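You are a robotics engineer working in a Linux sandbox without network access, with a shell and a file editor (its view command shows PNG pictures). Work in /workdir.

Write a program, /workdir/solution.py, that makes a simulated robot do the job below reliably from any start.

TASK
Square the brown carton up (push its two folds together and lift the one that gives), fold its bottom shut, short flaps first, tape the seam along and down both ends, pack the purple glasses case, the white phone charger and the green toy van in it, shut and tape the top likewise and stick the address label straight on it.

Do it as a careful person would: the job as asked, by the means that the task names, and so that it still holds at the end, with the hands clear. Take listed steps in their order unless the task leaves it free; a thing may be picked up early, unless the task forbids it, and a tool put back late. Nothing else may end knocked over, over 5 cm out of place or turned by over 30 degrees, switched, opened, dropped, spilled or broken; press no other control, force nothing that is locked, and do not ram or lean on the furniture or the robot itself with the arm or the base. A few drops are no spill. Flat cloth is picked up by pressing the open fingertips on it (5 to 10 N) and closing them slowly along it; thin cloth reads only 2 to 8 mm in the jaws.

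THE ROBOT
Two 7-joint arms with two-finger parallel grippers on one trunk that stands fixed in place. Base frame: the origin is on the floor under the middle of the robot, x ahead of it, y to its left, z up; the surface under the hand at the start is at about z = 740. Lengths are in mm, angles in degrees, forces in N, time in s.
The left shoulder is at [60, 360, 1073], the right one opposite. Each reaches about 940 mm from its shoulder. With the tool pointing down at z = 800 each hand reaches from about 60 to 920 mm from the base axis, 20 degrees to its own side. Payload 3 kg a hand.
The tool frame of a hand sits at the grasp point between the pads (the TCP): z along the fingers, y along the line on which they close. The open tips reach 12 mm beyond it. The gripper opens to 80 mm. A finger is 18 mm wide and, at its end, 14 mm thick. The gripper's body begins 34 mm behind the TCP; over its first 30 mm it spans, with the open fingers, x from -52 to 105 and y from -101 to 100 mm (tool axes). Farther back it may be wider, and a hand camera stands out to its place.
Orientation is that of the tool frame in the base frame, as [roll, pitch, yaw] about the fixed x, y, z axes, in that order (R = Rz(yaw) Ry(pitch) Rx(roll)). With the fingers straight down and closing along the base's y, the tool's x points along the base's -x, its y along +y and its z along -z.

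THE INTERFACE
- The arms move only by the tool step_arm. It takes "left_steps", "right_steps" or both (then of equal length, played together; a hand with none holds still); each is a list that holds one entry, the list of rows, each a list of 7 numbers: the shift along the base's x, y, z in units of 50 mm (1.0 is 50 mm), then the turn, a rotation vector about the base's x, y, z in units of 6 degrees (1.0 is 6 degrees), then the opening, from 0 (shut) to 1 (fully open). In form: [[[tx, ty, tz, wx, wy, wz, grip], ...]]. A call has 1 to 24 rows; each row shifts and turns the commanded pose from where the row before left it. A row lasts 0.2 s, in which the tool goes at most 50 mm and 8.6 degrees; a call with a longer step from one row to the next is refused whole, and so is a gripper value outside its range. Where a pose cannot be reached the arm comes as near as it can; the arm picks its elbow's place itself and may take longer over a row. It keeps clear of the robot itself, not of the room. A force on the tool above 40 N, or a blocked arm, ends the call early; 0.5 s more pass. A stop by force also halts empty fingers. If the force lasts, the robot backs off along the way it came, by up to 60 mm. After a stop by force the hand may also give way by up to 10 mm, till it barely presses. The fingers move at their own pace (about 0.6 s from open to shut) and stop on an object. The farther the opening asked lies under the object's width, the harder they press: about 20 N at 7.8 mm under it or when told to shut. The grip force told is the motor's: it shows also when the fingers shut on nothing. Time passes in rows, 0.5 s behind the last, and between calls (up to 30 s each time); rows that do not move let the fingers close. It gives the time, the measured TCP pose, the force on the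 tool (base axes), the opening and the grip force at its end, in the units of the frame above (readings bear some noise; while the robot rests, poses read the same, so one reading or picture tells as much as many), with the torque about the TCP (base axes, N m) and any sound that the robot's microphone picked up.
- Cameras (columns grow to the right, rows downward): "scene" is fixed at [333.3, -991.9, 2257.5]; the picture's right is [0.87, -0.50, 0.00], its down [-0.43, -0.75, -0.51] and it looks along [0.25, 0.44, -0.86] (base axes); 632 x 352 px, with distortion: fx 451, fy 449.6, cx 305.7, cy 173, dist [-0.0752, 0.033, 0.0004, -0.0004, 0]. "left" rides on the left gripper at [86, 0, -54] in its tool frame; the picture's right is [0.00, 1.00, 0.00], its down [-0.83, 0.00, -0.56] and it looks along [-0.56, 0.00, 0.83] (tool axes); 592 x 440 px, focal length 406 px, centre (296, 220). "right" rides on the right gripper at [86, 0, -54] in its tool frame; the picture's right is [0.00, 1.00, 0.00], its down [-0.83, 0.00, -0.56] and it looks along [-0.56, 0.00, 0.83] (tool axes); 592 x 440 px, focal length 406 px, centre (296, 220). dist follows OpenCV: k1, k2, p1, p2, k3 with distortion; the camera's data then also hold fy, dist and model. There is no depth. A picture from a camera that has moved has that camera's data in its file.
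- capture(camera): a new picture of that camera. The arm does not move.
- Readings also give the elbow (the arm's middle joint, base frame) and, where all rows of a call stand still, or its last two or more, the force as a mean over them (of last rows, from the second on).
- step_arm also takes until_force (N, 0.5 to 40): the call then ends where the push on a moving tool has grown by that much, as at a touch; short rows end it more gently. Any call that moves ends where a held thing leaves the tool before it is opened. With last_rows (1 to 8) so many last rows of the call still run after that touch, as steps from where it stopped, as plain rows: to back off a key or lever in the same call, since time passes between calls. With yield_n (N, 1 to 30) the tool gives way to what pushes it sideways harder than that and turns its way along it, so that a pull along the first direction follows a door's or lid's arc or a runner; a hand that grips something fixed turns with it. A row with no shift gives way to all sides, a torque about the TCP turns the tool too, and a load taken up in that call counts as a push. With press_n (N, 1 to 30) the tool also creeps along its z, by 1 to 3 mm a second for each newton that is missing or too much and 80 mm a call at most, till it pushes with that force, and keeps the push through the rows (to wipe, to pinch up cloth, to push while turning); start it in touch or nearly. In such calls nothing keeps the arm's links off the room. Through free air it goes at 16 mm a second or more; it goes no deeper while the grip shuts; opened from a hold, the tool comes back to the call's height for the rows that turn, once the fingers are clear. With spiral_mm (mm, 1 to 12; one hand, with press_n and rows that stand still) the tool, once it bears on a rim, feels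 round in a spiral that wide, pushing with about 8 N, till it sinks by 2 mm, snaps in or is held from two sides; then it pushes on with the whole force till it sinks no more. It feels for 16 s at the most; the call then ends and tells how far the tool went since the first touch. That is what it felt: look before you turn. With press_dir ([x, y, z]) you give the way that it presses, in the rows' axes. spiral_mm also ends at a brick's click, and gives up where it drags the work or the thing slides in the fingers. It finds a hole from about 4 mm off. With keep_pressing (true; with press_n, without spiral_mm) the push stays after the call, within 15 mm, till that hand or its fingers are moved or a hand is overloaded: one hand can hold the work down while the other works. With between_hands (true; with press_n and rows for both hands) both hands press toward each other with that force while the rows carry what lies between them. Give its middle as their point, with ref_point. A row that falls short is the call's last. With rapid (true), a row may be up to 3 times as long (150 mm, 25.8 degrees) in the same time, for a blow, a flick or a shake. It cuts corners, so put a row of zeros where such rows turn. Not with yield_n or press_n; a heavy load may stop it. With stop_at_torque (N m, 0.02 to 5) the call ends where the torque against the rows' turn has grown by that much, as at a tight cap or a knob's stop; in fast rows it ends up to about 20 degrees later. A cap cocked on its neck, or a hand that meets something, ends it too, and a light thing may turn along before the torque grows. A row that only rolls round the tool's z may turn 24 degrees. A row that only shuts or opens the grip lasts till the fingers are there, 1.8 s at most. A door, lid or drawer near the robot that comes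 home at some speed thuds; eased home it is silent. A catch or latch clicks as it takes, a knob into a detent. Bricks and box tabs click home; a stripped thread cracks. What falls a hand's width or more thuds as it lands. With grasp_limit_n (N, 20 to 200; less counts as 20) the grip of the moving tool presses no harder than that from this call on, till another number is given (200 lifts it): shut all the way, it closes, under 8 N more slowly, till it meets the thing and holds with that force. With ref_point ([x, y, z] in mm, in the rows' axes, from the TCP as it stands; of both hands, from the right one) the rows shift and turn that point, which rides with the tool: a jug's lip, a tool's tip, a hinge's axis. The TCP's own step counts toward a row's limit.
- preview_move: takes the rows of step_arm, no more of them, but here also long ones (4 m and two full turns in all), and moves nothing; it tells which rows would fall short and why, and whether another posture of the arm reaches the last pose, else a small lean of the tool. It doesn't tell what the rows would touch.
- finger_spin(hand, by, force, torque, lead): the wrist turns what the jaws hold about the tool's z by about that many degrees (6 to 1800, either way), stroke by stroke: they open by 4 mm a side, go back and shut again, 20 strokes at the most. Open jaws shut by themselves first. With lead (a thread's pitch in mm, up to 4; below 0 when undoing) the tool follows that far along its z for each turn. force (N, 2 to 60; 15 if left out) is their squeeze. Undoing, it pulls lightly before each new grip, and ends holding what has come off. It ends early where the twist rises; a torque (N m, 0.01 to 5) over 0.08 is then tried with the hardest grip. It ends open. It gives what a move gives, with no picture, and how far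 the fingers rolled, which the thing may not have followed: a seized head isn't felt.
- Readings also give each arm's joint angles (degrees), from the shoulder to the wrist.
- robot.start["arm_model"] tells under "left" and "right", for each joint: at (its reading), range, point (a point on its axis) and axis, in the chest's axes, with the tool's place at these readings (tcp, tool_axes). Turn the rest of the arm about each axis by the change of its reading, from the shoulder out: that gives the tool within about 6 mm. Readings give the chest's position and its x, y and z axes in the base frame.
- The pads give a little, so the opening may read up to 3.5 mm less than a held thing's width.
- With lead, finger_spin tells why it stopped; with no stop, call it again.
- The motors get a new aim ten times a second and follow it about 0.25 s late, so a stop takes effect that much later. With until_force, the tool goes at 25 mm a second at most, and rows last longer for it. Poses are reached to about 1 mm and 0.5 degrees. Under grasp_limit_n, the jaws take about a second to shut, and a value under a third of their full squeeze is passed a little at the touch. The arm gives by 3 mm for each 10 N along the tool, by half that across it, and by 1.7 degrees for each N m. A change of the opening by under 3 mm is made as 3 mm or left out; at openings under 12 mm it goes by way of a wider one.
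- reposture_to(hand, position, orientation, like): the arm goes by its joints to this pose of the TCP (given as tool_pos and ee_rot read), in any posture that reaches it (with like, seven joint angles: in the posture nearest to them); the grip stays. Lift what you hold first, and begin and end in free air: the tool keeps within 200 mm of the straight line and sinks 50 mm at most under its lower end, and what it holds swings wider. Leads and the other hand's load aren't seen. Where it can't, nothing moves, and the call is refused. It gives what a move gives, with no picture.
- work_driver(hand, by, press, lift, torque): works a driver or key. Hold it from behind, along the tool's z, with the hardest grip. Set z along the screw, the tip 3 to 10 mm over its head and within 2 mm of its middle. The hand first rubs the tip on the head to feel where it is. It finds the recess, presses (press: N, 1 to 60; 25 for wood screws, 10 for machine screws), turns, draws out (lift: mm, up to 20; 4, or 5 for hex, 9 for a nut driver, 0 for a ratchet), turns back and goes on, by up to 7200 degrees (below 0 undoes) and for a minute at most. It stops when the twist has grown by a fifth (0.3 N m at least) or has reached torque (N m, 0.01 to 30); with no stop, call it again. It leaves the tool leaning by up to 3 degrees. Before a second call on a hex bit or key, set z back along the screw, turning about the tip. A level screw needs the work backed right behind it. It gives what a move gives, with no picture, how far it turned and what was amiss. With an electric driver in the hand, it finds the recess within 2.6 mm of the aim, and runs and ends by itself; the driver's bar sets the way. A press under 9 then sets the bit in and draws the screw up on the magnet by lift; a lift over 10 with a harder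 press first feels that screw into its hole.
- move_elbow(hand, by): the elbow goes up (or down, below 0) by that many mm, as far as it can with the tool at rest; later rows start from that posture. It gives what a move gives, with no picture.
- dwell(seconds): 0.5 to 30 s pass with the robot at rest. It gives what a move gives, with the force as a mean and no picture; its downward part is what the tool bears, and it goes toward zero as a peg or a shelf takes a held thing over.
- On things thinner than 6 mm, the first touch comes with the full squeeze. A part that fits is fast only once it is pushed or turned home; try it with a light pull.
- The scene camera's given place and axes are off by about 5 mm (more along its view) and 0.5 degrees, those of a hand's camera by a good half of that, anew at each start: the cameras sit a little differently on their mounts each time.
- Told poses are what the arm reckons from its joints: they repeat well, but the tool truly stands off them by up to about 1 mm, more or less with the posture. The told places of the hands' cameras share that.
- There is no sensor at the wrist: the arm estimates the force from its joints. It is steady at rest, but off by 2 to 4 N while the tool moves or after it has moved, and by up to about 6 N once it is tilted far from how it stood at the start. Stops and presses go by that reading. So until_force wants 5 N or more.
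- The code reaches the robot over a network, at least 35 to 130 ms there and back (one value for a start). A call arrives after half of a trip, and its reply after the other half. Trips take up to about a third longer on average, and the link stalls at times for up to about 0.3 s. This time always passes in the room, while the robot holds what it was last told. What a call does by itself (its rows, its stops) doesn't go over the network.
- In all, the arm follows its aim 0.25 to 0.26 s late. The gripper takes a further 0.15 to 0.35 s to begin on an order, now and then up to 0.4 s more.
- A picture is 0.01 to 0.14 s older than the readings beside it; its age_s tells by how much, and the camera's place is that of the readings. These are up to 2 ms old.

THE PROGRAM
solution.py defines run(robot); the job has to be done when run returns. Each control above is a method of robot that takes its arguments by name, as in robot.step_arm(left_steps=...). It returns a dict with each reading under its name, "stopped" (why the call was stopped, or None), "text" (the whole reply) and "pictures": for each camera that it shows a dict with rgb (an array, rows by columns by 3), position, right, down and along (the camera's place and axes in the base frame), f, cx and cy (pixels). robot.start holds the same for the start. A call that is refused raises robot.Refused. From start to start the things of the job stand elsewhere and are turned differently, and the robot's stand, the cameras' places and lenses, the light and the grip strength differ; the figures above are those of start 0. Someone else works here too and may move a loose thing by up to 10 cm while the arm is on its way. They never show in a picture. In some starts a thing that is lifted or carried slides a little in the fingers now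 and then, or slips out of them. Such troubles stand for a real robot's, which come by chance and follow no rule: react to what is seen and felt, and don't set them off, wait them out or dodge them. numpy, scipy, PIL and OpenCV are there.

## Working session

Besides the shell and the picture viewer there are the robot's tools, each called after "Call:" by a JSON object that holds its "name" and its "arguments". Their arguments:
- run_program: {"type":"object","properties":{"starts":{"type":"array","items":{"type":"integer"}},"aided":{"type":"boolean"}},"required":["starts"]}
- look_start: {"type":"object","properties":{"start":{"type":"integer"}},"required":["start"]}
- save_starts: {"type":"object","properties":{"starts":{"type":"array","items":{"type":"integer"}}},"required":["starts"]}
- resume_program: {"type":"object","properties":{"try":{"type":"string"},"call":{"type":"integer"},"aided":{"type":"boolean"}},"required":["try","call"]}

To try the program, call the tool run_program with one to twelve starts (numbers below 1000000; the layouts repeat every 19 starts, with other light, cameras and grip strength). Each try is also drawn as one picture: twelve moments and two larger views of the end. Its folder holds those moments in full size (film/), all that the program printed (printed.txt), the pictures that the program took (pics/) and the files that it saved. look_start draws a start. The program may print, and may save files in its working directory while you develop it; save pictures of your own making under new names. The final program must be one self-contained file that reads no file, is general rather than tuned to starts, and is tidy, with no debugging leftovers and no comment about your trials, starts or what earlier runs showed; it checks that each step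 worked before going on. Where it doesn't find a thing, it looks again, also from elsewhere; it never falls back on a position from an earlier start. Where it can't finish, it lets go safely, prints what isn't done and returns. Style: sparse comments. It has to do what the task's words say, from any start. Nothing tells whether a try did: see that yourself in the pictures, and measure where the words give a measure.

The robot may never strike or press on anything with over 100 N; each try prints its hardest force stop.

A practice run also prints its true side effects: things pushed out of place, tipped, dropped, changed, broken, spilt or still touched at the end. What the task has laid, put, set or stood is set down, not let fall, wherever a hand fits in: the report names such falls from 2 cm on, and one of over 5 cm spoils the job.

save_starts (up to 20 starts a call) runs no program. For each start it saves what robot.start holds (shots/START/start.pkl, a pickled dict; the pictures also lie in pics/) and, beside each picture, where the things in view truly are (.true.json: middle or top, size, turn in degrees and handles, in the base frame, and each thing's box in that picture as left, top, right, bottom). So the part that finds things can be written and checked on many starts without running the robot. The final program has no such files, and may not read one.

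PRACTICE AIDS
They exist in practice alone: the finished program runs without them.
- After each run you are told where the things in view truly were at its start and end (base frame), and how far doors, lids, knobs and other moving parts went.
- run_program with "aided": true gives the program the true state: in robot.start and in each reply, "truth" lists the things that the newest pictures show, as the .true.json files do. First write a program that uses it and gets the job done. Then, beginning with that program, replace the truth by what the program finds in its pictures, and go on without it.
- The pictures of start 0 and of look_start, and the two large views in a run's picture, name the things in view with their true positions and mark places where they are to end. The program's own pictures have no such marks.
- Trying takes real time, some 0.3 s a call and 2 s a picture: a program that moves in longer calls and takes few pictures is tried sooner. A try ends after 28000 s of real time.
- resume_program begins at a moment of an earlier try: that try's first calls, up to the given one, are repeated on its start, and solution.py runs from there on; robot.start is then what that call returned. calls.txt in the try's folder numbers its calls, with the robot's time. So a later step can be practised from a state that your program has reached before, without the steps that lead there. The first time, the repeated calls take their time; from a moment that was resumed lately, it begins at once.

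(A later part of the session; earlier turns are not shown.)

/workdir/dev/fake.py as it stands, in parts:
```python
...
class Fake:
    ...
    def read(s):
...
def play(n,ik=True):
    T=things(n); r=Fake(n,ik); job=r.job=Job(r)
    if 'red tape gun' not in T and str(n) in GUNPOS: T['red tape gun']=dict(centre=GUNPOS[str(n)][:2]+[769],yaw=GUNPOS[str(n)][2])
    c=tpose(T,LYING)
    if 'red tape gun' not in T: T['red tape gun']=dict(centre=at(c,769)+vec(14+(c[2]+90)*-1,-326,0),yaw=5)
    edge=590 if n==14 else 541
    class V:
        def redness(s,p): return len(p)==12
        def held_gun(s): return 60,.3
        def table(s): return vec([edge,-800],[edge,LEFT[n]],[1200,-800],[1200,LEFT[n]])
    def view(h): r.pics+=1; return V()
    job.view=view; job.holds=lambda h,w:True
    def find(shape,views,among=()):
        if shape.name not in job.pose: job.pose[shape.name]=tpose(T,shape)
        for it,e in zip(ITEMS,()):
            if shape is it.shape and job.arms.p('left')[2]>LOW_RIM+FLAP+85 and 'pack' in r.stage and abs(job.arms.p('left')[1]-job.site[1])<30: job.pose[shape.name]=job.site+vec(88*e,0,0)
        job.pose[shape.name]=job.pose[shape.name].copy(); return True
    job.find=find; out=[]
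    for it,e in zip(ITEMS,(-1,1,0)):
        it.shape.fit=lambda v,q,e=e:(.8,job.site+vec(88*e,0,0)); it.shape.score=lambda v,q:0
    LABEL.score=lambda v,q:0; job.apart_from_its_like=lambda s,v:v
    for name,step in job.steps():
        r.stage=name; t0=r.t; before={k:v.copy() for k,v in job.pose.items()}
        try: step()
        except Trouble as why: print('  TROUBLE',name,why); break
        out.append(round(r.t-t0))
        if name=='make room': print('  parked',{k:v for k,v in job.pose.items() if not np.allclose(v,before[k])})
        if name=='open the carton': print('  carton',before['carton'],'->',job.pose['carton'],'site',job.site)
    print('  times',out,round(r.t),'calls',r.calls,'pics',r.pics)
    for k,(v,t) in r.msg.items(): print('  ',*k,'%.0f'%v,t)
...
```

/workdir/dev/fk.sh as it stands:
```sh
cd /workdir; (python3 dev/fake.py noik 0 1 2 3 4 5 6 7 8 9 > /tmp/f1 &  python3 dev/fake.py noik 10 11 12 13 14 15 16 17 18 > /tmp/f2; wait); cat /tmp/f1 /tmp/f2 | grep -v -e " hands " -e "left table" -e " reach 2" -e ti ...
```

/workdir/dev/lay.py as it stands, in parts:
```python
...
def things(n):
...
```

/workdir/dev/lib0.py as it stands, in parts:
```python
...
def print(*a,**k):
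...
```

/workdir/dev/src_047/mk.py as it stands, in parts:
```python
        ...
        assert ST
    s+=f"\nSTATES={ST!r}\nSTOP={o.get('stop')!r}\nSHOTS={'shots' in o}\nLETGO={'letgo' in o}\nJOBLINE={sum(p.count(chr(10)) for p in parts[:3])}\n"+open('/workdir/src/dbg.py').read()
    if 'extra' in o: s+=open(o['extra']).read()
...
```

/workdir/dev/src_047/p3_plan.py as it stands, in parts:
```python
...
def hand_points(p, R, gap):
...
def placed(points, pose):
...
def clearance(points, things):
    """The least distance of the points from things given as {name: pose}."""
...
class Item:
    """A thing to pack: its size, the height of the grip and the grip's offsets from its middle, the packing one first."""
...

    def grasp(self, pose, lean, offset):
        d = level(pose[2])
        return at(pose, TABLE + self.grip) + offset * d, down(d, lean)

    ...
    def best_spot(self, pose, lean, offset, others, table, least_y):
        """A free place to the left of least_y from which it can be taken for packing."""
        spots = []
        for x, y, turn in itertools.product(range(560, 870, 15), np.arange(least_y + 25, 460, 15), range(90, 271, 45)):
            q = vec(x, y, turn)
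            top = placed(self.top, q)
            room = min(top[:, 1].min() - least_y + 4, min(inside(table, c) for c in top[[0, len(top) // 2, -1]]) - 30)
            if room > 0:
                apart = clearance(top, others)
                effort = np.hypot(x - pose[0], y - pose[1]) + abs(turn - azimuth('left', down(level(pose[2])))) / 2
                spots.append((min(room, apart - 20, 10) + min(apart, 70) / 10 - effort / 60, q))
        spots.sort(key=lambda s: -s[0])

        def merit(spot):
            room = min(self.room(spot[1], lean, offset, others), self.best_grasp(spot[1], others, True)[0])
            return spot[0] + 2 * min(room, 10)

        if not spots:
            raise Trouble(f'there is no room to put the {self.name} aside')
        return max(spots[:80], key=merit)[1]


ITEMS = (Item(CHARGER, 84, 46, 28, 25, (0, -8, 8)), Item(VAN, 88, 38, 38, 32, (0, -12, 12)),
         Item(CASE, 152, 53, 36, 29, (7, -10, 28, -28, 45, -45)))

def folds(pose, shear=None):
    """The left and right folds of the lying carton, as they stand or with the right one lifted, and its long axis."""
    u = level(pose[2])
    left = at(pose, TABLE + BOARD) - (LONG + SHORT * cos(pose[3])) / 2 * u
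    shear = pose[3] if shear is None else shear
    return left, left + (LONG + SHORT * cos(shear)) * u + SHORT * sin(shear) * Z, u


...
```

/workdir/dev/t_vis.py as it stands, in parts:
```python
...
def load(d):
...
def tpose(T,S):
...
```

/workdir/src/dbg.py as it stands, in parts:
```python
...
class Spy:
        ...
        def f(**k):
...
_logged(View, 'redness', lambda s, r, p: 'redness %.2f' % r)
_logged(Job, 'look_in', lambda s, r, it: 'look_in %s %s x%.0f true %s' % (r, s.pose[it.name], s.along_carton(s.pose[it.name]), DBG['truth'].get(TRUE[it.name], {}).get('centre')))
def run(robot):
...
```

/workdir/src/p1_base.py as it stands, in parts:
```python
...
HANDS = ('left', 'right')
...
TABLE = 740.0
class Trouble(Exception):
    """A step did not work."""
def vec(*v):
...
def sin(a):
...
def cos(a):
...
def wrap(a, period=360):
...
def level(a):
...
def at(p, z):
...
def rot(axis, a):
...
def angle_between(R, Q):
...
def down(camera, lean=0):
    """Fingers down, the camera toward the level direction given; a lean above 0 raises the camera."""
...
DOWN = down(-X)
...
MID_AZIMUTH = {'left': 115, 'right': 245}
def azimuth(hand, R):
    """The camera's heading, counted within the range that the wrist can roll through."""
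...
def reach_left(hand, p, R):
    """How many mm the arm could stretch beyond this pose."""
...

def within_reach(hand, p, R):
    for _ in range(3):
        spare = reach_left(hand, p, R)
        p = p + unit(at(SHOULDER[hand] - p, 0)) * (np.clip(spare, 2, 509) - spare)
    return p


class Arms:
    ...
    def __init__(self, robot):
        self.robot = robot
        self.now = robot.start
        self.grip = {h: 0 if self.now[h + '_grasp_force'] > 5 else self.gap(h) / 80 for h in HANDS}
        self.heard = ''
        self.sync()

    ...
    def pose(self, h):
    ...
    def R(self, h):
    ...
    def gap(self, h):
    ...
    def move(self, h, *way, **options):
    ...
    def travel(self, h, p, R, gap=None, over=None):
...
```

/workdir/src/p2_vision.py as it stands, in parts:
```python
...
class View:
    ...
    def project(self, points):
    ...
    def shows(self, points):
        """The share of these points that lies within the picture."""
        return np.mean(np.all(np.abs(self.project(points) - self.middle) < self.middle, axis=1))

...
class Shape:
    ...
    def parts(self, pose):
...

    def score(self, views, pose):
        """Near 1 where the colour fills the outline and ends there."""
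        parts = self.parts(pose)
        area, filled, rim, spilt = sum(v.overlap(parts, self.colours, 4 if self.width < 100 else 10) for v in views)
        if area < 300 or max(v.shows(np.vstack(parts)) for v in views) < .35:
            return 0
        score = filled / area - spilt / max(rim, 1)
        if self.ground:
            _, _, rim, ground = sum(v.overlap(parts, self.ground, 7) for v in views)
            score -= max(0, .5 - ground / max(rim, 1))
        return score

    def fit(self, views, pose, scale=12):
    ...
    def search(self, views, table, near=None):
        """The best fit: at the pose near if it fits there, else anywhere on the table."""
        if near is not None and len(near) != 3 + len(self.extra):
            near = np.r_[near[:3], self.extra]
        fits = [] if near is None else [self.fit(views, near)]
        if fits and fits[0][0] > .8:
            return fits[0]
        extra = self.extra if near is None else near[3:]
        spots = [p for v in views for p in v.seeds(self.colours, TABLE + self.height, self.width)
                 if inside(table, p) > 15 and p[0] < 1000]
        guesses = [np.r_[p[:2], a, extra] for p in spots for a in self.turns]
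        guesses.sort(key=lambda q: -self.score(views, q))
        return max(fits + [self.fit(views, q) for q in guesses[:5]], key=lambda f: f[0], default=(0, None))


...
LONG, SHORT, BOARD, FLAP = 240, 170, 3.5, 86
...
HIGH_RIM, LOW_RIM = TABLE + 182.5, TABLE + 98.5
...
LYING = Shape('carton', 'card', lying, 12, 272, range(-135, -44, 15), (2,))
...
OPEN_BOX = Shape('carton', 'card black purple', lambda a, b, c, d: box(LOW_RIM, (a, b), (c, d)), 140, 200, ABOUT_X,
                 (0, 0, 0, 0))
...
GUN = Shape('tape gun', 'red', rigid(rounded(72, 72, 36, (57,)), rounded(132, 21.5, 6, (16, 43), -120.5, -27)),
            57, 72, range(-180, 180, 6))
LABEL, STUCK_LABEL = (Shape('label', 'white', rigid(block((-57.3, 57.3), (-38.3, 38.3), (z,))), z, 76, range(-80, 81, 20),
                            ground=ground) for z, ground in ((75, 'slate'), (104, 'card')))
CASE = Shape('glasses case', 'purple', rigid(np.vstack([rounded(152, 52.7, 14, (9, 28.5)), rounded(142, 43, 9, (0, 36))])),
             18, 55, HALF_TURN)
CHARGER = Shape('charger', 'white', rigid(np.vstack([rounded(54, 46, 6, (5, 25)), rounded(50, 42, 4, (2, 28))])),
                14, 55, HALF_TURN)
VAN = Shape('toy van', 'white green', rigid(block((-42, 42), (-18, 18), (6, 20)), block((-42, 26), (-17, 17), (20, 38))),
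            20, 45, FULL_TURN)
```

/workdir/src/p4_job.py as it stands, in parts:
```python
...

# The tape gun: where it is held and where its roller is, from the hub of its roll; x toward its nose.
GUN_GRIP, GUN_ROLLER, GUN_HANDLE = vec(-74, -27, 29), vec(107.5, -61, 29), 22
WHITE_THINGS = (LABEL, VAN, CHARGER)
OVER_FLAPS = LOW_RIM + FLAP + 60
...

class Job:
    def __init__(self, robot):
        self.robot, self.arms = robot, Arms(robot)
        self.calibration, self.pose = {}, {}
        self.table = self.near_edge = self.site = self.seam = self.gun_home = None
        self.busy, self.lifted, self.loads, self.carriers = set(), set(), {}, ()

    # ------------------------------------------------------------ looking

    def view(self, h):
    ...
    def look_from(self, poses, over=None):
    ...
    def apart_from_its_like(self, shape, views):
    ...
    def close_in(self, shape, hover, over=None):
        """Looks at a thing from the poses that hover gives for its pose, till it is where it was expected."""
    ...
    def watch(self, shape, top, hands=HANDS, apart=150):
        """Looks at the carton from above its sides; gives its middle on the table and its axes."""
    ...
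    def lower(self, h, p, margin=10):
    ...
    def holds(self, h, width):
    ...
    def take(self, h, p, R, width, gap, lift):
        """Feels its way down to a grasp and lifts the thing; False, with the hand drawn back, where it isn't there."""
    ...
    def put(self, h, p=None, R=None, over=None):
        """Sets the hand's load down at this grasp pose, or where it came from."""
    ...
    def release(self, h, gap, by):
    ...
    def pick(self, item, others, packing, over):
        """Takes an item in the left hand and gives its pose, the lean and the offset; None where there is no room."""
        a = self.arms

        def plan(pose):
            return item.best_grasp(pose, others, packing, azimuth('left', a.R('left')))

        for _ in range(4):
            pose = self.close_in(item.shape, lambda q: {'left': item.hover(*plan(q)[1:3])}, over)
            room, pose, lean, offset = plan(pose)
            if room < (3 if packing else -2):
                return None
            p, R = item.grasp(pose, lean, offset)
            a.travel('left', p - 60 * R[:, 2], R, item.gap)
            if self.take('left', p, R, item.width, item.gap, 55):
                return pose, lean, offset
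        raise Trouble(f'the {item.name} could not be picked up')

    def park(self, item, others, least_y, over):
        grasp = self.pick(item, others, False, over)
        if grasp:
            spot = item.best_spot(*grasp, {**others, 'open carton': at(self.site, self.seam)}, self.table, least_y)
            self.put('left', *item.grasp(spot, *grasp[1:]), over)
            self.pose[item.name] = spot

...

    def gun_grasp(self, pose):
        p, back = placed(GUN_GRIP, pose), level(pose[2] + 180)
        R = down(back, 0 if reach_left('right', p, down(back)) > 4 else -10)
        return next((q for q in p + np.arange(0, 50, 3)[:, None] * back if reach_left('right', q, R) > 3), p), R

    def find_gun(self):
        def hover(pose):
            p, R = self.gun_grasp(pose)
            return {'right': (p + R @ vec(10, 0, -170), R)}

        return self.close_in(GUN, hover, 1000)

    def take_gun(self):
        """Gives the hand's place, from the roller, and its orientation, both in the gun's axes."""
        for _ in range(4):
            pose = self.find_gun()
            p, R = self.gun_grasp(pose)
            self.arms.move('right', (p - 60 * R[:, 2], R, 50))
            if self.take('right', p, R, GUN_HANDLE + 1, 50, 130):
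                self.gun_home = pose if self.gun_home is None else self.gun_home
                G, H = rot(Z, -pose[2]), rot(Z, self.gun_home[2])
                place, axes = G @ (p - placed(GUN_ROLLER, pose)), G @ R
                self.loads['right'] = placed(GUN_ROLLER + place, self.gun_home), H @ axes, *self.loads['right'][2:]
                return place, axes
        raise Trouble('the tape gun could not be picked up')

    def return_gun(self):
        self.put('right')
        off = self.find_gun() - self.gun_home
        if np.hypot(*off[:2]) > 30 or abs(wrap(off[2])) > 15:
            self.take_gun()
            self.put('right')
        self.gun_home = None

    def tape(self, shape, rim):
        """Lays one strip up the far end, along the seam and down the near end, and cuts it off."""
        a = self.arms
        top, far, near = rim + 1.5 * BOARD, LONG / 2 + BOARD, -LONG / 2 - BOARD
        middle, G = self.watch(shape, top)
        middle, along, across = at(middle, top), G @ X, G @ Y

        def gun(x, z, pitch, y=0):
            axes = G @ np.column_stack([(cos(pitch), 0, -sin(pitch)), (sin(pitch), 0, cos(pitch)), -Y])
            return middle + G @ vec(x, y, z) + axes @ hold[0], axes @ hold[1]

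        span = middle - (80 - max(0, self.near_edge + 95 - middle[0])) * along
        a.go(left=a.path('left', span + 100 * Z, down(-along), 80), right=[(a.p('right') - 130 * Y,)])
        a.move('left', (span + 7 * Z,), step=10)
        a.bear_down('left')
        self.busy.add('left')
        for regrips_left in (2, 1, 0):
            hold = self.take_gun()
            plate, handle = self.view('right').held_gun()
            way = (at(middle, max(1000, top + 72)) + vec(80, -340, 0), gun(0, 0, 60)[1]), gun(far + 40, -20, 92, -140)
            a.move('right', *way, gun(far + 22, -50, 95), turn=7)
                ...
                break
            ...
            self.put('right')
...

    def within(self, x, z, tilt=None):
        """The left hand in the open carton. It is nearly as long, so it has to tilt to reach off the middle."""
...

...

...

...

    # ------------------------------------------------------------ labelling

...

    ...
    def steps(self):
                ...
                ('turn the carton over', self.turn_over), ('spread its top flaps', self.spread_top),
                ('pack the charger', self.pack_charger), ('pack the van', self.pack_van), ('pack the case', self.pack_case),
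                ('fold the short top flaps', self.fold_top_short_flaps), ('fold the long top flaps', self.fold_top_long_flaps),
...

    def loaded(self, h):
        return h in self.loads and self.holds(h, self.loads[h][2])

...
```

```bash
cd /workdir; dev/lg 048_start124 survey,clear_table | cut -c1-170 | head -50; python3 dev/ev.py '04[78]_start' | cut -c1-260
```

```text
# 048_start124
== survey
1 t3 look_from:43 L 536,110,1176 F1,1,1 g80.0/0 R 536,-429,1176 F0,1,-1 g80.0/0 |  
   see carton 0.97 [ 753.3 -316.4  -81.2   -0.1] true |  0.9s
   see tape gun 0.95 [ 840.1 -588.5   -6.1] true |  0.1s
   see label 0.87 [884.  113.8  13.3] true ([888.0, 115.0, 815.0], -76.0, 0) 0.1s
   see glasses case 0.96 [642.7  -8.   17.2] true ([644.0, -8.0, 758.0], 17.0, 0) 0.1s
   see toy van 0.87 [780.7  76.3  65.3] true ([782.0, 77.0, 759.0], 70.0, 0) 0.1s
   see charger 0.94 [675.5 167.6  72. ] true ([675.0, 161.0, 754.0], 162.0, 0) 0.1s
== done survey call 3 real 04:03:29 site [ 648. -130.    0.] edge 527
== clear_table
4 t10 look_from:43 L 771,56,903 F2,1,-1 g80.0/0 | @703,-319,747 bf-81 
   see toy van 0.96 [780.4  75.8  70. ] true ([782.0, 77.0, 759.0], 70.0, 0) 0.0s
6 t12 pick:150 L 769,44,827 F4,0,-1 g60.1/0 | @703,-319,747 bf-81 
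7 t15 take:113 L 776,66,771 F2,0,1 g60.1/0 | @703,-319,747 bf-81 
8 t17 take:114 L 776,66,771 F2,0,1 g0.0/20 | @703,-319,747 bf-81 
9 t20 release:135 L 766,37,840 F2,0,0 g60.5/0 | @703,-319,747 bf-81 
10 t21 look_from:43 L 773,55,903 F2,0,0 g80.0/0 | @703,-319,747 bf-81 
   see toy van 0.89 [767.1 154.   67.1] true ([769.0, 154.0, 759.0], 66.0, 0) 0.1s
12 t23 look_from:43 L 758,133,903 F3,0,-1 g80.0/0 | @703,-319,747 bf-81 
   see toy van 0.96 [767.4 154.1  65.8] true ([769.0, 154.0, 759.0], 66.0, 0) 0.0s
14 t26 look_from:43 L 621,-14,900 F2,2,1 g80.0/0 | @703,-319,747 bf-81 
   see glasses case 0.96 [641.3  -8.2  17.4] true ([644.0, -8.0, 758.0], 17.0, 0) 0.0s
16 t27 pick:150 L 626,-12,824 F1,2,2 g75.0/0 | @703,-319,747 bf-81 
17 t30 take:113 L 648,-6,768 F3,2,1 g75.0/0 | @703,-319,747 bf-81 
18 t32 take:114 L 648,-6,769 F3,2,0 g54.0/27 | @703,-319,747 bf-81 
19 t34 take:118 L 628,-12,820 F1,1,1 g54.0/27 | @703,-319,747 bf-81 
20 t40 put:128 L 694,313,869 F1,-1,-1 g54.0/27 |  
21 t41 put:128 L 694,313,820 F2,0,-1 g54.0/27 |  
22 t42 lower:104 L 673,314,779 F2,-1,0 g54.0/26 |  
23 t44 lower:105 L 673,314,769 F1,0,1 g54.0/27 |  TOUCH
24 t46 release:135 L 694,314,820 F2,-1,1 g75.0/0 |  
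25 t50 look_from:43 L 757,132,904 F2,0,0 g80.0/0 | @703,-319,747 bf-81 
   see toy van 0.96 [767.3 153.7  65.9] true ([769.0, 154.0, 759.0], 66.0, 0) 0.0s
27 t52 look_from:43 L 758,131,903 F2,0,-1 g80.0/0 | @703,-319,747 bf-81 
   see toy van 0.96 [767.5 154.2  65.9] true ([769.0, 154.0, 759.0], 66.0, 0) 0.0s
FAILED the table could not be cleared
32 t55 release:135 R 536,-430,1236 F0,0,-2 g80.0/0 |  
33 t55 let_go:790 R 536,-430,1236 F0,-1,-1 g80.0/0 |  
34 t57 let_go:793 R 536,-490,1175 F0,1,0 g80.0/0 |  
35 t59 release:135 L 748,110,958 F4,1,0 g80.0/0 |  
36 t60 let_go:790 L 747,109,1099 F4,0,-2 g80.0/0 |  
37 t64 let_go:793 L 536,170,1176 F1,-1,1 g80.0/0 |  
38 t70 look_from:43 L 758,132,903 F2,1,-1 g80.0/0 |  
   see toy van 0.97 [767.6 154.4  66. ] true ([769.0, 154.0, 759.0], 66.0, 0) 0.0s
40 t71 look_from:43 L 758,132,903 F2,1,-2 g80.0/0 |  
   see toy van 0.96 [767.6 154.4  66. ] true ([769.0, 154.0, 759.0], 66.0, 0) 0.0s
42 t72 look_from:43 L 758,132,903 F2,1,-1 g80.0/0 |  
   see toy van 0.96 [767.6 154.4  66. ] true ([769.0, 154.0, 759.0], 66.0, 0) 0.0s
FAILED the table could not be cleared
047_start114 164:charger(649,32,61)->(810,323,45,0) 200:640,-132,742 bf0 the left forearm leant on something, up to 4 N stopped in row 4 (left han 204:660,-132,742 bf-1 the left wrist leant on something, up to 23 N 208:case(782,36,115)->(604,213,90,0) 296:gun(
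047_start117 18:TOUCH@take:109 20:case(772,22,69)->(719,34,69,0)
047_start121 187:van(776,132,6)->(785,142,90,0) 204:660,-130,742 bf0 the left wrist leant on something, up to 10 N 208:case(629,53,166)->(678,294,135,0) 271:"rip, snap, rip" 282:"snap, rip, snap, rip" 325:label(907,39,-121)->(633,-171,-90,0)
047_start127 198:642,-130,742 bf-1 the left wrist leant on something, up to 19 N 203:case(659,89,126)->(860,342,135,0) 267:"rip, snap, rip" 322:label(797,100,-96)->(634,-170,-89,0)
047_start128 224:van(836,256,99)->(815,275,90,0) 227:TOUCH@take:109 229:van(815,275,90)->(760,325,91,0) 252:case(726,109,-27)->(666,366,45,0) 314:"rip, snap, rip" 324:"rip, snap, rip" 325:"snap, rip" 354:"rip, snap, rip" 365:"snap, rip, snap, rip"
047_start131 162:charger(680,-72,-105)->(792,215,-90,0) 168:charger(792,215,-90)->(884,195,-87,0) 192:van(781,-38,-8)->(667,215,-180,0) 205:642,-201,742 bf1 the left forearm leant on something, up to 5 N stopped in row 4 (left han 209:661,-201,742 bf-1 the lef
048_start115 20:van(729,80,-132)->(716,-15,-136,0) 131:651,-132,927 bf0 stopped in row 15 (right hand): the held thing left the tool; the command 131:FAILED stopped in row 15 (right hand): the held thing left the tool; the commanded pose is 151:gun(841,-620,33
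048_start116 166:gun(802,-570,6)->(806,-571,6,0) 181:gun(806,-571,6)->(803,-572,6,0) 236:gun(802,-572,6)->(806,-571,6,0) 251:gun(806,-571,6)->(802,-571,6,0) 306:gun(803,-573,6)->(807,-571,6,0) 321:gun(807,-571,6)->(803,-572,6,0)
048_start118 120:"snap, thud, thud, thud"
048_start119 181:gun(753,-595,10)->(750,-595,10,0) 251:gun(753,-594,10)->(750,-596,9,0)
048_start120 101:gun(749,-696,10)->(752,-697,10,0) 171:gun(752,-697,10)->(749,-696,10,0) 226:gun(751,-697,10)->(754,-695,10,0) 241:gun(754,-695,10)->(750,-697,10,0)
048_start122 19:673,-262,747 bf70 stopped in row 4 (left hand): the held thing left the tool; the commande 19:FAILED stopped in row 4 (left hand): the held thing left the tool; the commanded pose is n 29:van(785,108,24)->(733,153,34,96) 44:TOUCH@take:113 46:ca
048_start124 10:van(782,77,70)->(769,154,66,0)
048_start125 155:gun(814,-499,10)->(814,-503,10,0) 187:charger(619,171,-45)->(611,239,-45,0) 209:van(703,211,-92)->(740,236,-90,0) 230:case(647,77,-8)->(649,353,0,0) 244:674,-130,742 bf1 stopped in row 1 (left hand): the force on the tool passed its limit at 4
048_start126 160:charger(681,91,157)->(688,115,135,0) 203:case(660,-13,12)->(814,257,-45,0) 332:label(864,43,-73)->(637,-214,-90,0)
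048_start130 166:gun(763,-647,-1)->(766,-645,-1,0) 221:gun(767,-645,-1)->(763,-646,-1,0) 276:gun(763,-645,-2)->(767,-645,-1,0) 291:gun(767,-645,-1)->(764,-645,-1,0)
048_start136 163:charger(627,19,-128)->(630,154,-91,0) 199:van(809,180,50)->(829,229,90,0) 220:case(772,22,69)->(665,273,0,0) 234:672,-130,742 bf1 stopped in row 1 (left hand): the force on the tool passed its limit at 4 234:FAILED stopped in row 1 (left hand)
048_start147 121:"snap, thud, thud, thud"
```

```bash
cd /workdir; dev/lg 047_start114 pack_van q | sed -n 12,24p | cut -c1-230; grep -n -A12 'def push_aside' dev/src_047/p4_job.py;  grep -n 'x = \|interp' dev/src_047/p4_job.py; grep -c leant runs/048*/log.txt | tr '\n' ' '; dev/lg 048_start126 pack_charger,pack_van q | grep -e lower -e push_aside | cut -c1-160
```

```text
   see carton 0.94 [ 641.2 -131.3    0.3  -49.9  -46.1   -1.     0.2] true |btf-45 ftf-45 @640,-132,843 tf0 0.1s
196 t412 pack:580 L 641,-138,984 F-1,0,1 g35 |btf-45 ftf-45 @640,-132,742 bf0 
197 t414 pack:585 L 640,-139,816 F-1,0,1 g35 |btf-45 ftf-45 @640,-132,742 bf0 
198 t415 pack:586 L 658,-138,794 F-1,-1,1 g35 |btf-45 ftf-45 @640,-132,742 bf0 
199 t416 lower:100 L 658,-138,786 F-2,1,1 g35 |btf-45 ftf-45 @640,-132,742 bf0 
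200 t417 lower:101 L 659,-139,777 F-1,0,2 g35 |btf-44 ftf-45 @640,-132,742 bf0 the left forearm leant on something, up to 4 N TOUCH
201 t420 release:129 L 656,-130,796 F-1,-1,0 g60 |btf-44 ftf-45 @640,-132,742 bf0 
202 t422 pack:593 L 623,-138,815 F0,1,2 g0 |btf-44 ftf-45 @640,-132,742 bf0 
203 t424 pack:594 L 623,-138,777 F0,0,3 g0 |btf-44 ftf-45 @641,-132,742 bf0 
204 t428 pack:595 L 641,-138,784 F1,0,2 g60 |btf-44 ftf-45 @660,-132,742 bf-1 the left wrist leant on something, up to 23 N
205 t430 pack:596 L 640,-138,1014 F0,0,1 g80 |btf-44 ftf-45 @660,-132,742 bf-1 
== done pack_van call 207 real 03:12:39 site [ 640. -130.    0.] edge 529
505:            lean = np.interp(roll, (0, 70, 110, 180), (12, 0, 0, -13))
577:            tilt = np.interp(x, (-23, -18, 0, 14, 18), (14, 6, 0, 0, -5))
581:        x = (-23, 0, 18)[end + 1]
592:                x = 14 if end < 0 else -18
runs/048_start115/log.txt:0 runs/048_start116/log.txt:0 runs/048_start118/log.txt:0 runs/048_start119/log.txt:0 runs/048_start120/log.txt:0 runs/048_start122/log.txt:0 runs/048_start124/log.txt:0 runs/048_start125/log.txt:0 runs/048_start126/log.txt:0 runs/048_start130/log.txt:0 runs/048_start136/log.txt:0 runs/048_start147/log.txt:0 172 t363 lower:104 L 626,-179,785 F0,2,1 g46.0/35 q36,64,4,63,29,52,115 |btf-45 ftf-45 @648,-174,742 bf0 
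173 t365 lower:105 L 627,-179,774 F0,2,2 g46.0/36 q36,66,4,61,29,52,115 |btf-45 ftf-45 @648,-174,742 bf0 TOUCH
175 t369 push_aside:641 L 661,-176,815 F-1,1,2 g0.0/28 q39,60,1,67,26,41,113 |btf-45 ftf-45 @648,-174,742 bf0 
176 t371 push_aside:642 L 661,-176,776 F-1,2,1 g0.0/27 q39,65,1,64,26,39,112 |btf-45 ftf-45 @648,-174,742 bf0 
177 t376 push_aside:643 L 647,-176,787 F0,1,1 g59.7/0 q40,61,2,70,27,37,112 |btf-45 ftf-45 @648,-174,742 bf0 
193 t401 lower:104 L 664,-177,786 F0,2,2 g35.1/35 q40,63,-1,66,28,36,111 |btf-45 ftf-45 @648,-174,742 bf0 
194 t402 lower:105 L 664,-177,778 F-2,2,3 g35.1/34 q40,64,-1,65,28,36,111 |btf-45 ftf-45 @648,-174,742 bf0 TOUCH
196 t406 push_aside:641 L 627,-177,815 F0,3,0 g0.0/24 q39,58,2,69,30,48,114 |btf-45 ftf-45 @648,-174,742 bf0 
197 t408 push_aside:642 L 627,-177,784 F0,1,1 g0.0/24 q38,62,2,68,30,46,113 |btf-45 ftf-45 @648,-174,742 bf0 
198 t412 push_aside:643 L 648,-176,795 F2,3,2 g60.1/0 q40,60,0,70,29,38,111 |btf-45 ftf-44 @668,-172,742 bf2 
```

```bash
cd /workdir
cp -r src dev/src_048; cat dev/lay.py | head -30; cat > dev/t_block.py <<'E'
import sys,pickle,json,glob
for f in('p1_base','p2_vision','p3_plan','p4_job'): exec(open(f'/workdir/src/{f}.py').read())
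A=vec
exec(open('/workdir/dev/lay.py').read().split("if __name__")[0])
exec('NAMES'+open('/workdir/dev/t_vis.py').read().split("NAMES",1)[1].split("def err")[0])
np.set_printoptions(precision=0,suppress=True,linewidth=200)
LEFT=json.load(open('/workdir/dev/left.json')); rng=np.random.default_rng(0)
def room(item,pose,others,tilts=(0,),yaws=(0,),rises=(0,)):
    best=-99
    for turn,lean,off,t,y,dz in itertools.product((0,180),(23,10,0,-12,-22),item.offsets,tilts,yaws,rises):
        q=vec(pose[0],pose[1],pose[2]+turn); p,R=item.grasp(q,lean,off); R=rot(Z,y)@rot(level(q[2]),t)@R; p=p+dz*Z
        if reach_left('left',p,R)<0 or abs(azimuth('left',R)-115)>172: continue
        pts=np.vstack([hand_points(p,R,item.gap+abs(y)*.8),placed(item.top,q)])
        best=max(best,min(pts[:,2].min()-TABLE,clearance(np.vstack([pts-k*R[:,2] for k in (0,25,55)]),others)))
        if best>2: break
    return best
N=0; cnt={}
for n in range(19):
    T=things(n); P={s.name:tpose(T,s) for s in (LABEL,CASE,VAN,CHARGER)}; P['flat carton']=tpose(T,LYING)
    for it in ITEMS:
        k=0
        for _ in range(200):
            q=P[it.name]+np.r_[rng.uniform(50,100)*level(rng.uniform(0,360))[:2],rng.uniform(-5,5)]
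            O={a:b for a,b in P.items() if a!=it.name}; top=placed(it.top,q); low=top.copy(); low[:,2]=745
            if min(clearance(top,O),clearance(low,O))<15 or top[:,0].min()<545 or top[:,1].max()>LEFT[n]-10: continue
            k+=1; N+=1
            if room(it,q,O)<-2:
                F={a:b for a,b in O.items() if a in('label','flat carton')}
                r=dict(base=1,nb=room(it,q,F)<-2,tilt=room(it,q,O,(-15,15))<-2,tiltnb=room(it,q,F,(0,-15,15))<-2,yaw=room(it,q,O,(0,),(-20,20))<-2,
                  rise=room(it,q,O,(0,),(0,),(8,))<-2, tr=room(it,q,O,(0,-12,12),(0,),(6,))<-2,trnb=room(it,q,F,(0,-12,12),(0,),(6,))<-2,t20=room(it,q,O,(0,-10,10,-20,20),(0,),(6,))<-2,t20nb=room(it,q,F,(0,-10,10,-20,20),(0,),(6,))<-2)
                for a,b in r.items(): cnt[a]=cnt.get(a,0)+int(b)
                if r['t20nb']: print(n,it.name,q,P['label'],'%.0f'%clearance(top,F), round(reach_left('left',at(q,770),DOWN)))
            if k>=10: break
print(N,cnt)
E
time python3 dev/t_block.py
```

```text
import json,numpy as np,glob,cv2,pickle
def things(n):
    T={}
    for f in glob.glob(f'/workdir/shots/{n}/pics/*.true.json'):
        for t in json.load(open(f))['things']: T.setdefault(t['name'],t)
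    if 'brown carton' not in T:
        t=T['brown carton left wall']; ax=np.array(t['axis']); yaw=np.degrees(np.arctan2(ax[0],-ax[1])); u=np.array([np.cos(np.radians(yaw)),np.sin(np.radians(yaw)),0])
        T['brown carton']=dict(centre=(np.array(t['pivot'])-50*u-8*np.array([0,0,1])).tolist(),yaw=round(yaw),foot_top_z=[t['pivot'][2]-10])
    return T
def rect(c,s,yaw):
    a=np.radians(yaw); u=np.array([np.cos(a),np.sin(a)]); v=np.array([-u[1],u[0]])
    return np.array([np.array(c[:2])+i*s[0]/2*u+j*s[1]/2*v for i,j in((1,1),(1,-1),(-1,-1),(-1,1))])
if __name__=='__main__':
    M=np.full((4*330,5*290,3),255,np.uint8)
    for n in range(19):
        T=things(n); ox,oy=(n%5)*290,(n//5)*330
        P=lambda p:np.int32([[ox+(420-q[1])/4.6,oy+(1150-q[0])/2.3*.5+20] for q in p])
        c=T['brown carton']; a=np.radians(c['yaw']); u=np.array([np.cos(a),np.sin(a)])
        s=f"{n:2d} fold {np.array(c['centre'][:2])-120*u} yaw {c['yaw']} z {c['foot_top_z'][0]}".replace('  ',' ')
        cv2.polylines(M,[P(rect(np.array(c['centre'][:2])+85*u,(410,272),c['yaw']))],True,(0,100,160))
        for k,col in(('purple glasses case',(160,0,160)),('white phone charger',(90,90,90)),('green toy van',(0,160,0)),('address label',(255,0,0)),('red tape gun',(0,0,255))):
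            if k in T:
                t=T[k]; s+=' | %s %d,%d,%d'%(k.split()[-1][:4],*t['centre'][:2],t['yaw'])
                cv2.polylines(M,[P(rect(t['centre'],t['size'],t['yaw']))],True,col)
        cv2.polylines(M,[P(rect((640,-110),(247,177),0))],True,(200,200,200))
        cv2.putText(M,str(n),(ox+5,oy+15),0,.5,(0,0,0))
        print(s)
    cv2.imwrite('/workdir/pics/m.png',np.vstack([M[i*330:i*330+190] for i in range(4)]))
540 {'base': 43, 'nb': 37, 'tilt': 11, 'tiltnb': 5, 'yaw': 20, 'rise': 34, 'tr': 9, 'trnb': 3, 't20': 2, 't20nb': 0}
real	0m8.937s
user	0m8.864s
sys	0m0.096s
```

```bash
cd /workdir; python3 - <<'E'
import re
s=open('dev/t_block.py').read()
s=s.replace("item.gap+abs(y)*.8","item.gap").replace("p,R=item.grasp(q,lean,off); R=rot(Z,y)@rot(level(q[2]),t)@R","q[2]+=y; p,R=item.grasp(q,lean,off); R=rot(level(q[2]),t)@R").replace("pts[:,2].min()-TABLE,","pts[:,2].min()-TABLE-4,")
s=re.sub(r"r=dict\(base=1.*?\n.*?\n","r=dict(base=1,t12=room(it,q,O,(-12,12))<-2,t1020=room(it,q,O,(-10,10,-18,18))<-2,y=room(it,q,O,(0,),(-20,20))<-2,ty=room(it,q,O,(0,-12,12),(0,-20,20))<-2,t20nb=room(it,q,O,(0,-10,10,-18,18),(0,-20,20))<-2,nb=room(it,q,F,(0,-10,10,-18,18),(0,-20,20))<-2)\n",s,flags=re.S,count=1)
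open('dev/t_block.py','w').write(s.replace("k>=10","k>=20"))
E
time python3 dev/t_block.py
```

```text
0 glasses case [856. -22. 110.] [915.  83.   3.] 17 -86
10 charger [727.  96. 250.] [888. 115.  14.] 75 79
15 charger [792.  18.  97.] [875.   5.   0.] 21 -12
1069 {'base': 77, 't12': 21, 't1020': 14, 'y': 32, 'ty': 3, 't20nb': 3, 'nb': 1}
real	0m23.961s
user	0m24.052s
sys	0m0.076s
```

```bash
cd /workdir; python3 - <<'E'
def sub(f,a,b):
    s=open(f).read(); assert s.count(a)==1,(f,a,s.count(a)); open(f,'w').write(s.replace(a,b))
def between(f,a,b,new):
    s=open(f).read(); i=s.index(a); j=s.index(b,i); open(f,'w').write(s[:i]+new+s[j:])
B,V,P,J=['src/%s.py'%n for n in('p1_base','p2_vision','p3_plan','p4_job')]
sub(B,"else self.gap(h) / 80 for h in HANDS}","else min(1, self.gap(h) / 80) for h in HANDS}")
sub(B,"def within_reach(hand, p, R):","def within_reach(hand, p, R, margin=2):")
sub(B,"np.clip(spare, 2, 509)","np.clip(spare, margin, 509)")

sub(V,'''        """The share of these points that lies within the picture."""
        return np.mean(np.all(np.abs(self.project(points) - self.middle) < self.middle, axis=1))''',
'''        """The share of these points that lies within the picture and clear of the fingers."""
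        x, y = np.int32(self.project(points)).T
        rows, columns = self.known.shape
        return np.mean((x >= 0) & (x < columns) & (y >= 0) & (y < rows) & (self.known[y % rows, x % columns] > 0))''')
sub(V,"if area < 300 or max(v.shows(np.vstack(parts)) for v in views) < .35:","if area < 300 or self.shown(views, pose) < .3:")
sub(V,'''    def score(self, views, pose):''','''    def shown(self, views, pose):
        return max(v.shows(np.vstack(self.parts(pose))) for v in views)

    def score(self, views, pose):''')
sub(V,'''        guesses.sort(key=lambda q: -self.score(views, q))
        return max(fits + [self.fit(views, q) for q in guesses[:5]], key=lambda f: f[0], default=(0, None))''',
'''        guesses.sort(key=lambda q: -self.score(views, q) - self.shown(views, q) / 5)
        fits += [self.fit(views, q) for q in guesses[:5]]
        return max(fits, key=lambda fit: fit[0] + self.shown(views, fit[1]) / 5, default=(0, None))''')

between(P,"    def grasp(self, pose, lean, offset):","        spots = []",'''    def grasp(self, pose, lean, offset, tilt):
        d = level(pose[2])
        return at(pose, TABLE + self.grip) + offset * d, rot(d, tilt) @ down(d, lean)

    def hover(self, pose, style):
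        p, R = self.grasp(pose, style[0], 0, 0)
        return p + R @ vec(30, 0, -130), R

    def room(self, pose, style, others):
        p, R = self.grasp(pose, *style)
        hand = hand_points(p, R, self.gap)
        limits = (reach_left('left', p, R), reach_left('left', *self.hover(pose, style)),
                  172 - abs(azimuth('left', R) - MID_AZIMUTH['left']), 3 * (hand[:, 2].min() - TABLE - 3))
        points = np.vstack([hand, placed(self.top, pose)])
        return min(*limits, clearance(np.vstack([points - k * R[:, 2] for k in (0, 25, 55)]), others))

    def best_grasp(self, pose, others, packing, facing=180):
        """The room round the best grasp, the pose as that grasp faces it, and its style: lean, offset and tilt."""
        leans, offsets = ((self.LEAN,), self.offsets[:1]) if packing else ((self.LEAN, 10, 0, -12, -22), self.offsets)
        options = []
        for skew, tilt in ((0, 0),) if packing else ((0, 0), (20, 0), (-20, 0), *itertools.product((0, 20, -20), (12, -12))):
            for turn, lean, offset in itertools.product((0, 180), leans, offsets):
                q, style = vec(pose[0], pose[1], pose[2] + turn + skew), (lean, offset, tilt)
                room = self.room(q, style, others)
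                effort = (abs(azimuth('left', down(level(q[2]))) - facing) + 3 * abs(lean - self.LEAN)
                          + 5 * abs(offset - self.offsets[0]) + 10 * (abs(skew) + abs(tilt)))
                options.append((min(room, 13) - effort / 100, room, q, style))
            best = max(options, key=lambda option: option[0])[1:]
            if best[0] > 2:
                break
        return best

    def best_spot(self, pose, style, others, table, least_y):
        """A free place to the left of least_y from which it can be taken for packing."""
''')
sub(P,"self.room(spot[1], lean, offset, others)","self.room(spot[1], style, others)")
between(P,"ITEMS = (","\n\n\ndef folds",'''ITEMS = (Item(CASE, 152, 53, 36, 29, (7, -10, 28, -28, 45, -45)), Item(CHARGER, 84, 46, 28, 25, (0, -8, 8)),
         Item(VAN, 88, 38, 38, 32, (0, -12, 12)))''')

sub(J,'''# The tape gun: where it is held and where its roller is, from the hub of its roll; x toward its nose.
GUN_GRIP, GUN_ROLLER, GUN_HANDLE = vec(-74, -27, 29), vec(107.5, -61, 29), 22''',
'''# Places on the tape gun as it lies on its side, from the hub of its roll; x toward its nose.
GUN_GRIP, GUN_ROLLER, GUN_NOSE = vec(-74, -27, 29), vec(107.5, -61, 29), vec(115, -61, 0)
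GUN_HANDLE, GUN_HOLD = 23, down(-X, 5)''')
sub(J,'''class Job:
''','''def on_gun(pose, rear=0):
    return placed(GUN_GRIP - rear * X, pose), rot(Z, pose[2]) @ GUN_HOLD


def handy(pose):
    """The gun's pose, moved toward the right arm as far as its reach needs."""
    p, R = on_gun(pose)
    return pose + within_reach('right', p, R, 15) - p


class Job:
''')
sub(J,'gives its pose, the lean and the offset; None','gives its pose and the style of the grasp; None')
sub(J,'''item.hover(*plan(q)[1:3])}, over)
            room, pose, lean, offset = plan(pose)''','''item.hover(*plan(q)[1:])}, over)
            room, pose, style = plan(pose)''')
sub(J,"p, R = item.grasp(pose, lean, offset)","p, R = item.grasp(pose, *style)")
sub(J,"return pose, lean, offset","return pose, style")
sub(J,"item.grasp(spot, *grasp[1:])","item.grasp(spot, *grasp[1])")
between(J,"    def gun_grasp(self, pose):","    def tape(self, shape, rim):",'''    def find_gun(self):
        def hover(pose):
            p, R = on_gun(pose)
            return {'right': (p + R @ vec(25, 0, -170), R)}

        return self.close_in(GUN, hover, 1000)

    def grip_gun(self, pose, rear=0):
        p, R = on_gun(pose, rear)
        self.arms.move('right', (p - 60 * R[:, 2], R, 50))
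        if not self.take('right', p, R, GUN_HANDLE, 50, 0):
            return False
        self.gun_home = pose if self.gun_home is None else self.gun_home
        self.loads['right'] = *on_gun(handy(self.gun_home), rear), GUN_HANDLE, 50, 130
        return True

    def slide_gun(self, pose, goal):
        """Slides the gun over the table, held as far back on its handle as the reach needs."""
        rear = next((r for r in range(0, 100, 5) if min(reach_left('right', *on_gun(q, r)) for q in (pose, goal)) > 8), 100)
        if self.grip_gun(pose, rear):
            self.arms.move('right', on_gun(goal, rear), step=10, turn=3)
            self.release('right', 50, 130)
            self.pose['tape gun'] = goal

    def take_gun(self):
        """Tips the gun up on its nose to lift it, as it could sag if held level; gives how it looked in the hand."""
        for _ in range(5):
            pose = self.find_gun()
            (p, R), nose = on_gun(pose), placed(GUN_NOSE, pose)
            if reach_left('right', p, R) < 5:
                self.slide_gun(pose, handy(pose))
            elif self.grip_gun(pose):
                looks = self.view('right').held_gun()
                tips = [rot(level(pose[2] + 90), pitch) for pitch in range(5, 56, 5)]
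                way = [(within_reach('right', nose + T @ (p - nose), T @ R, 15), T @ R) for T in tips]
                self.arms.move('right', *way, (way[-1][0] + 40 * Z,), step=20)
                return looks
        raise Trouble('the tape gun could not be picked up')

    def return_gun(self):
        self.put('right')
        for _ in range(2):
            pose = self.find_gun()
            if np.hypot(*(pose - self.gun_home)[:2]) < 15 and abs(wrap(pose[2] - self.gun_home[2])) < 10:
                break
            self.slide_gun(pose, self.gun_home)
        self.gun_home = None

''')
sub(J,"return middle + G @ vec(x, y, z) + axes @ hold[0], axes @ hold[1]","return middle + G @ vec(x, y, z) + axes @ (GUN_GRIP - GUN_ROLLER), axes @ GUN_HOLD")
sub(J,'''            hold = self.take_gun()
            plate, handle = self.view('right').held_gun()
''','''            plate, handle = self.take_gun()
''')
sub(J,"return h in self.loads and self.holds(h, self.loads[h][2])","return h in self.loads and self.arms.gap(h) > 10")
between(J,"    def within(self, x, z, tilt=None):","    # ------------------------------------------------------------ labelling",'''    def within(self, x, z):
        """The left hand in the open carton. It is nearly as long, so it has to tilt to reach far off the middle."""
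        pose, tilt = self.pose['carton'], np.interp(x, (-23, -18, 0), (14, 6, 0))
        return placed(vec(x, -7, z), pose), rot(level(pose[2] + 90), tilt) @ down(level(pose[2] - 90), Item.LEAN)

    def along_carton(self, item):
        return at(self.pose[item.name][:2] - self.pose['carton'][:2], 0) @ level(self.pose['carton'][2])

    def set_in(self, item, x):
        """Sets an item down in the carton, this far from its middle."""
        a = self.arms
        for _ in range(3):
            others = self.others(item.name, open=self.pose['carton'])
            if self.pick(item, others, True, OVER_FLAPS):
                break
            self.park(item, others, self.site[1] + 200, OVER_FLAPS)
        else:
            raise Trouble(f'there is no room to take the {item.name}')
        self.lifted.add(item.name)
        a.move('left', (at(a.p('left'), OVER_FLAPS),))
        self.watch(OPEN_BOX, LOW_RIM + FLAP, ('right',), 280)
        a.travel('left', *self.within(0, OVER_FLAPS - TABLE))
        p, R = self.within(x, 0)
        tilt = angle_between(R, a.R('left'))
        height = BOARD + item.grip * cos(tilt) + item.width / 2 * sin(tilt)
        if a.move('left', self.within(0, height + 40), self.within(x, height + 18), (p + (height + 10) * Z,),
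                  step=10, turn=3, until_force=10):
            raise Trouble(f'the {item.name} does not go in')
        self.lower('left', p + height * Z)
        self.release('left', item.gap - (0 if x else 10), 22)

    def push_aside(self, item, end):
        """Lowers the shut fingers beside an item in the carton and opens them, which pushes it toward that end."""
        a, z, x = self.arms, 36, -18 * end - 2
        a.move('left', self.within(0, 75), (*self.within(x, 75), 0, 5), step=20, turn=4)
        a.move('left', self.within(x, z), step=10, until_force=10)
        a.move('left', (None, None, 54, 5), (*self.within(5 * end - 3, z), 54), (None, None, 80, 4),
               (*self.within(0, z + 12), 60), step=6)

    def look_in(self, item):
        """Whether the item is seen in the carton."""
        a = self.arms
        if a.p('left')[2] < LOW_RIM:
            a.move('left', (*self.within(0, 95), 80), step=30)
        p, R = self.within(0, OVER_FLAPS + 30 - TABLE)
        a.travel('left', p + 220 * Y, R, 80, OVER_FLAPS)
        self.watch(OPEN_BOX, LOW_RIM + FLAP, ('right',), 280)
        views = self.apart_from_its_like(item.shape, self.look_from({'left': self.within(0, OVER_FLAPS + 30 - TABLE)}))
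        carton = self.pose['carton']
        guesses = [np.r_[placed(vec(x, y, 0), carton)[:2], carton[2] + turn]
                   for x in range(-90, 91, 20) for y in (-35, 0, 35) for turn in range(0, 360, 45)]
        guesses.sort(key=lambda q: -item.shape.score(views, q))
        score, pose = max((item.shape.fit(views, q) for q in guesses[:4]), key=lambda fit: fit[0])
        if score > .45:
            self.pose[item.name] = pose
        return score > .45

    def pack(self, item, x):
        """Packs an item in the carton's middle or, set down at x on a short flap, at that end."""
        end = np.sign(x)
        if item.name in self.lifted and self.look_in(item):
            end = abs(end) * np.sign(self.along_carton(item))
        else:
            self.set_in(item, x)
        for _ in range(2):
            if end:
                self.push_aside(item, end)
            if not self.look_in(item):
                raise Trouble(f'the {item.name} is not seen in the carton')
            if not end or self.along_carton(item) * end > item.width / 2 + 40:
                return
        raise Trouble(f'the {item.name} is in the way in the carton')

    def pack_case(self):
        self.pack(ITEMS[0], -23)

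    def pack_charger(self):
        self.pack(ITEMS[1], -18 * np.sign(self.along_carton(ITEMS[0])))

    def pack_van(self):
        self.pack(ITEMS[2], 0)

''')
sub(J,"('pack the charger', self.pack_charger), ('pack the van', self.pack_van), ('pack the case', self.pack_case),","('pack the case', self.pack_case), ('pack the charger', self.pack_charger), ('pack the van', self.pack_van),")
sub('src/dbg.py',"s.along_carton(s.pose[it.name])","s.along_carton(it)")
sub('dev/fake.py',"for it,e in zip(ITEMS,(-1,1,0)):","for it,e in zip(ITEMS,(-1,1,0)):")
E
time bash dev/fk.sh | cut -c1-200 | head -120
```

```text
layout 0
  parked {'glasses case': array([620., 215.,  90.]), 'charger': array([830., 290., 270.])}
  carton [ 722. -310.  -98.    2.] -> [ 650. -130.  -90.   27.] site [ 648. -130.    0.]
   make room take:124 left label 5 [763.  77. 769.]
   make room take:125 left label 5 [763.  77. 769.]
   make room take:129 left label 3 [762.  79. 782.]
layout 1
  parked {'glasses case': array([830., 261., 270.]), 'toy van': array([605., 276., 225.])}
  carton [ 768. -314.  -80.    2.] -> [ 650. -130.  -90.   27.] site [ 648. -130.    0.]
layout 2
  parked {'glasses case': array([770., 252., 270.]), 'charger': array([665., 312., 180.])}
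  carton [ 680. -273.  -85.    2.] -> [ 650. -130.  -90.   27.] site [ 648. -130.    0.]
   make room take:124 left label 2 [779. 201. 769.]
   make room take:125 left label 2 [779. 201. 769.]
layout 3
  parked {'glasses case': array([665., 200., 270.]), 'charger': array([755., 305., 135.])}
  carton [ 735. -270.  -90.    2.] -> [ 650. -130.  -90.   27.] site [ 648. -130.    0.]
layout 4
  parked {'glasses case': array([755., 306., 135.]), 'charger': array([635., 306., 180.])}
  carton [ 669. -299.  -89.    2.] -> [ 650. -130.  -90.   27.] site [ 648. -130.    0.]
layout 5
  parked {'toy van': array([830., 320., 180.]), 'charger': array([605., 155., 270.])}
  carton [ 735. -270.  -90.    2.] -> [ 650. -130.  -90.   27.] site [ 648. -130.    0.]
layout 6
  parked {'glasses case': array([710., 200., 180.])}
  carton [ 735. -370.  -90.    2.] -> [ 650. -205.  -90.   27.] site [ 648. -205.    0.]
   pack the van take:124 left label 5 [777.  71. 772.]
   pack the van take:125 left label 5 [777.  71. 772.]
   pack the van take:129 left label 3 [777.  71. 786.]
layout 7
  parked {'glasses case': array([665., 290., 180.])}
  carton [ 701. -297. -107.    2.] -> [ 650. -130.  -90.   27.] site [ 648. -130.    0.]
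layout 8
  parked {'glasses case': array([665., 311., 180.]), 'toy van': array([770., 161.,  90.])}
  carton [ 720. -279. -110.    2.] -> [ 650. -168.  -90.   27.] site [ 648. -168.    0.]
layout 9
  parked {'glasses case': array([770., 290., 180.])}
  carton [ 735. -270.  -90.    2.] -> [ 650. -130.  -90.   27.] site [ 648. -130.    0.]
layout 10
  parked {'glasses case': array([665., 289., 180.]), 'toy van': array([800., 274.,  90.]), 'charger': array([680., 184., 270.])}
  carton [ 753. -311.  -81.    2.] -> [ 650. -130.  -90.   27.] site [ 648. -130.    0.]
layout 11
  parked {'glasses case': array([830., 304.,  90.]), 'charger': array([605., 304., 225.])}
  carton [ 683. -211. -100.    2.] -> [ 650. -130.  -90.   27.] site [ 648. -130.    0.]
layout 12
  parked {'glasses case': array([785., 320., 180.]), 'charger': array([800., 215., 270.])}
  carton [ 667. -305.  -92.    2.] -> [ 650. -175.  -90.   27.] site [ 648. -175.    0.]
layout 13
  parked {'glasses case': array([860., 356., 135.])}
  carton [ 705. -259. -111.    2.] -> [ 650. -130.  -90.   27.] site [ 648. -130.    0.]
  TROUBLE pack the case the glasses case is in the way in the carton
layout 14
  parked {'glasses case': array([665., 351., 225.])}
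  carton [ 694. -204.  -85.    2.] -> [ 699. -130.  -90.   27.] site [ 679. -130.    0.]
   open the carton open_carton:229 right tape gun 6 [ 713. -421.  760.]
layout 15
  parked {'glasses case': array([665., 265., 180.]), 'charger': array([800., 235.,  90.])}
  carton [ 735. -320.  -90.    2.] -> [ 650. -155.  -90.   27.] site [ 648. -155.    0.]
layout 16
  parked {'glasses case': array([785., 267., 135.])}
  carton [ 730. -303.  -64.    2.] -> [ 650. -130.  -90.   27.] site [ 648. -130.    0.]
   pack the van take:124 left label 5 [733. 136. 772.]
   pack the van take:125 left label 5 [733. 136. 772.]
   pack the van take:129 left label 3 [733. 136. 786.]
layout 17
  parked {'toy van': array([665., 215., 180.]), 'charger': array([800., 215., 180.])}
  carton [ 735. -370.  -90.    2.] -> [ 650. -205.  -90.   27.] site [ 648. -205.    0.]
layout 18
  parked {'glasses case': array([620., 207., 225.]), 'charger': array([755., 267., 135.])}
  carton [ 717. -348.  -80.    2.] -> [ 650. -130.  -90.   27.] site [ 648. -130.    0.]
real	0m58.383s
user	1m52.633s
sys	0m0.162s
```

```bash
cd /workdir; python3 src/mk.py dev from=048_start119:fold_bottom_long_flaps stop=pack_van
```

```text
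/workdir/runs/048_start119/st_fold_bottom_long_flaps.pkl call 88
```

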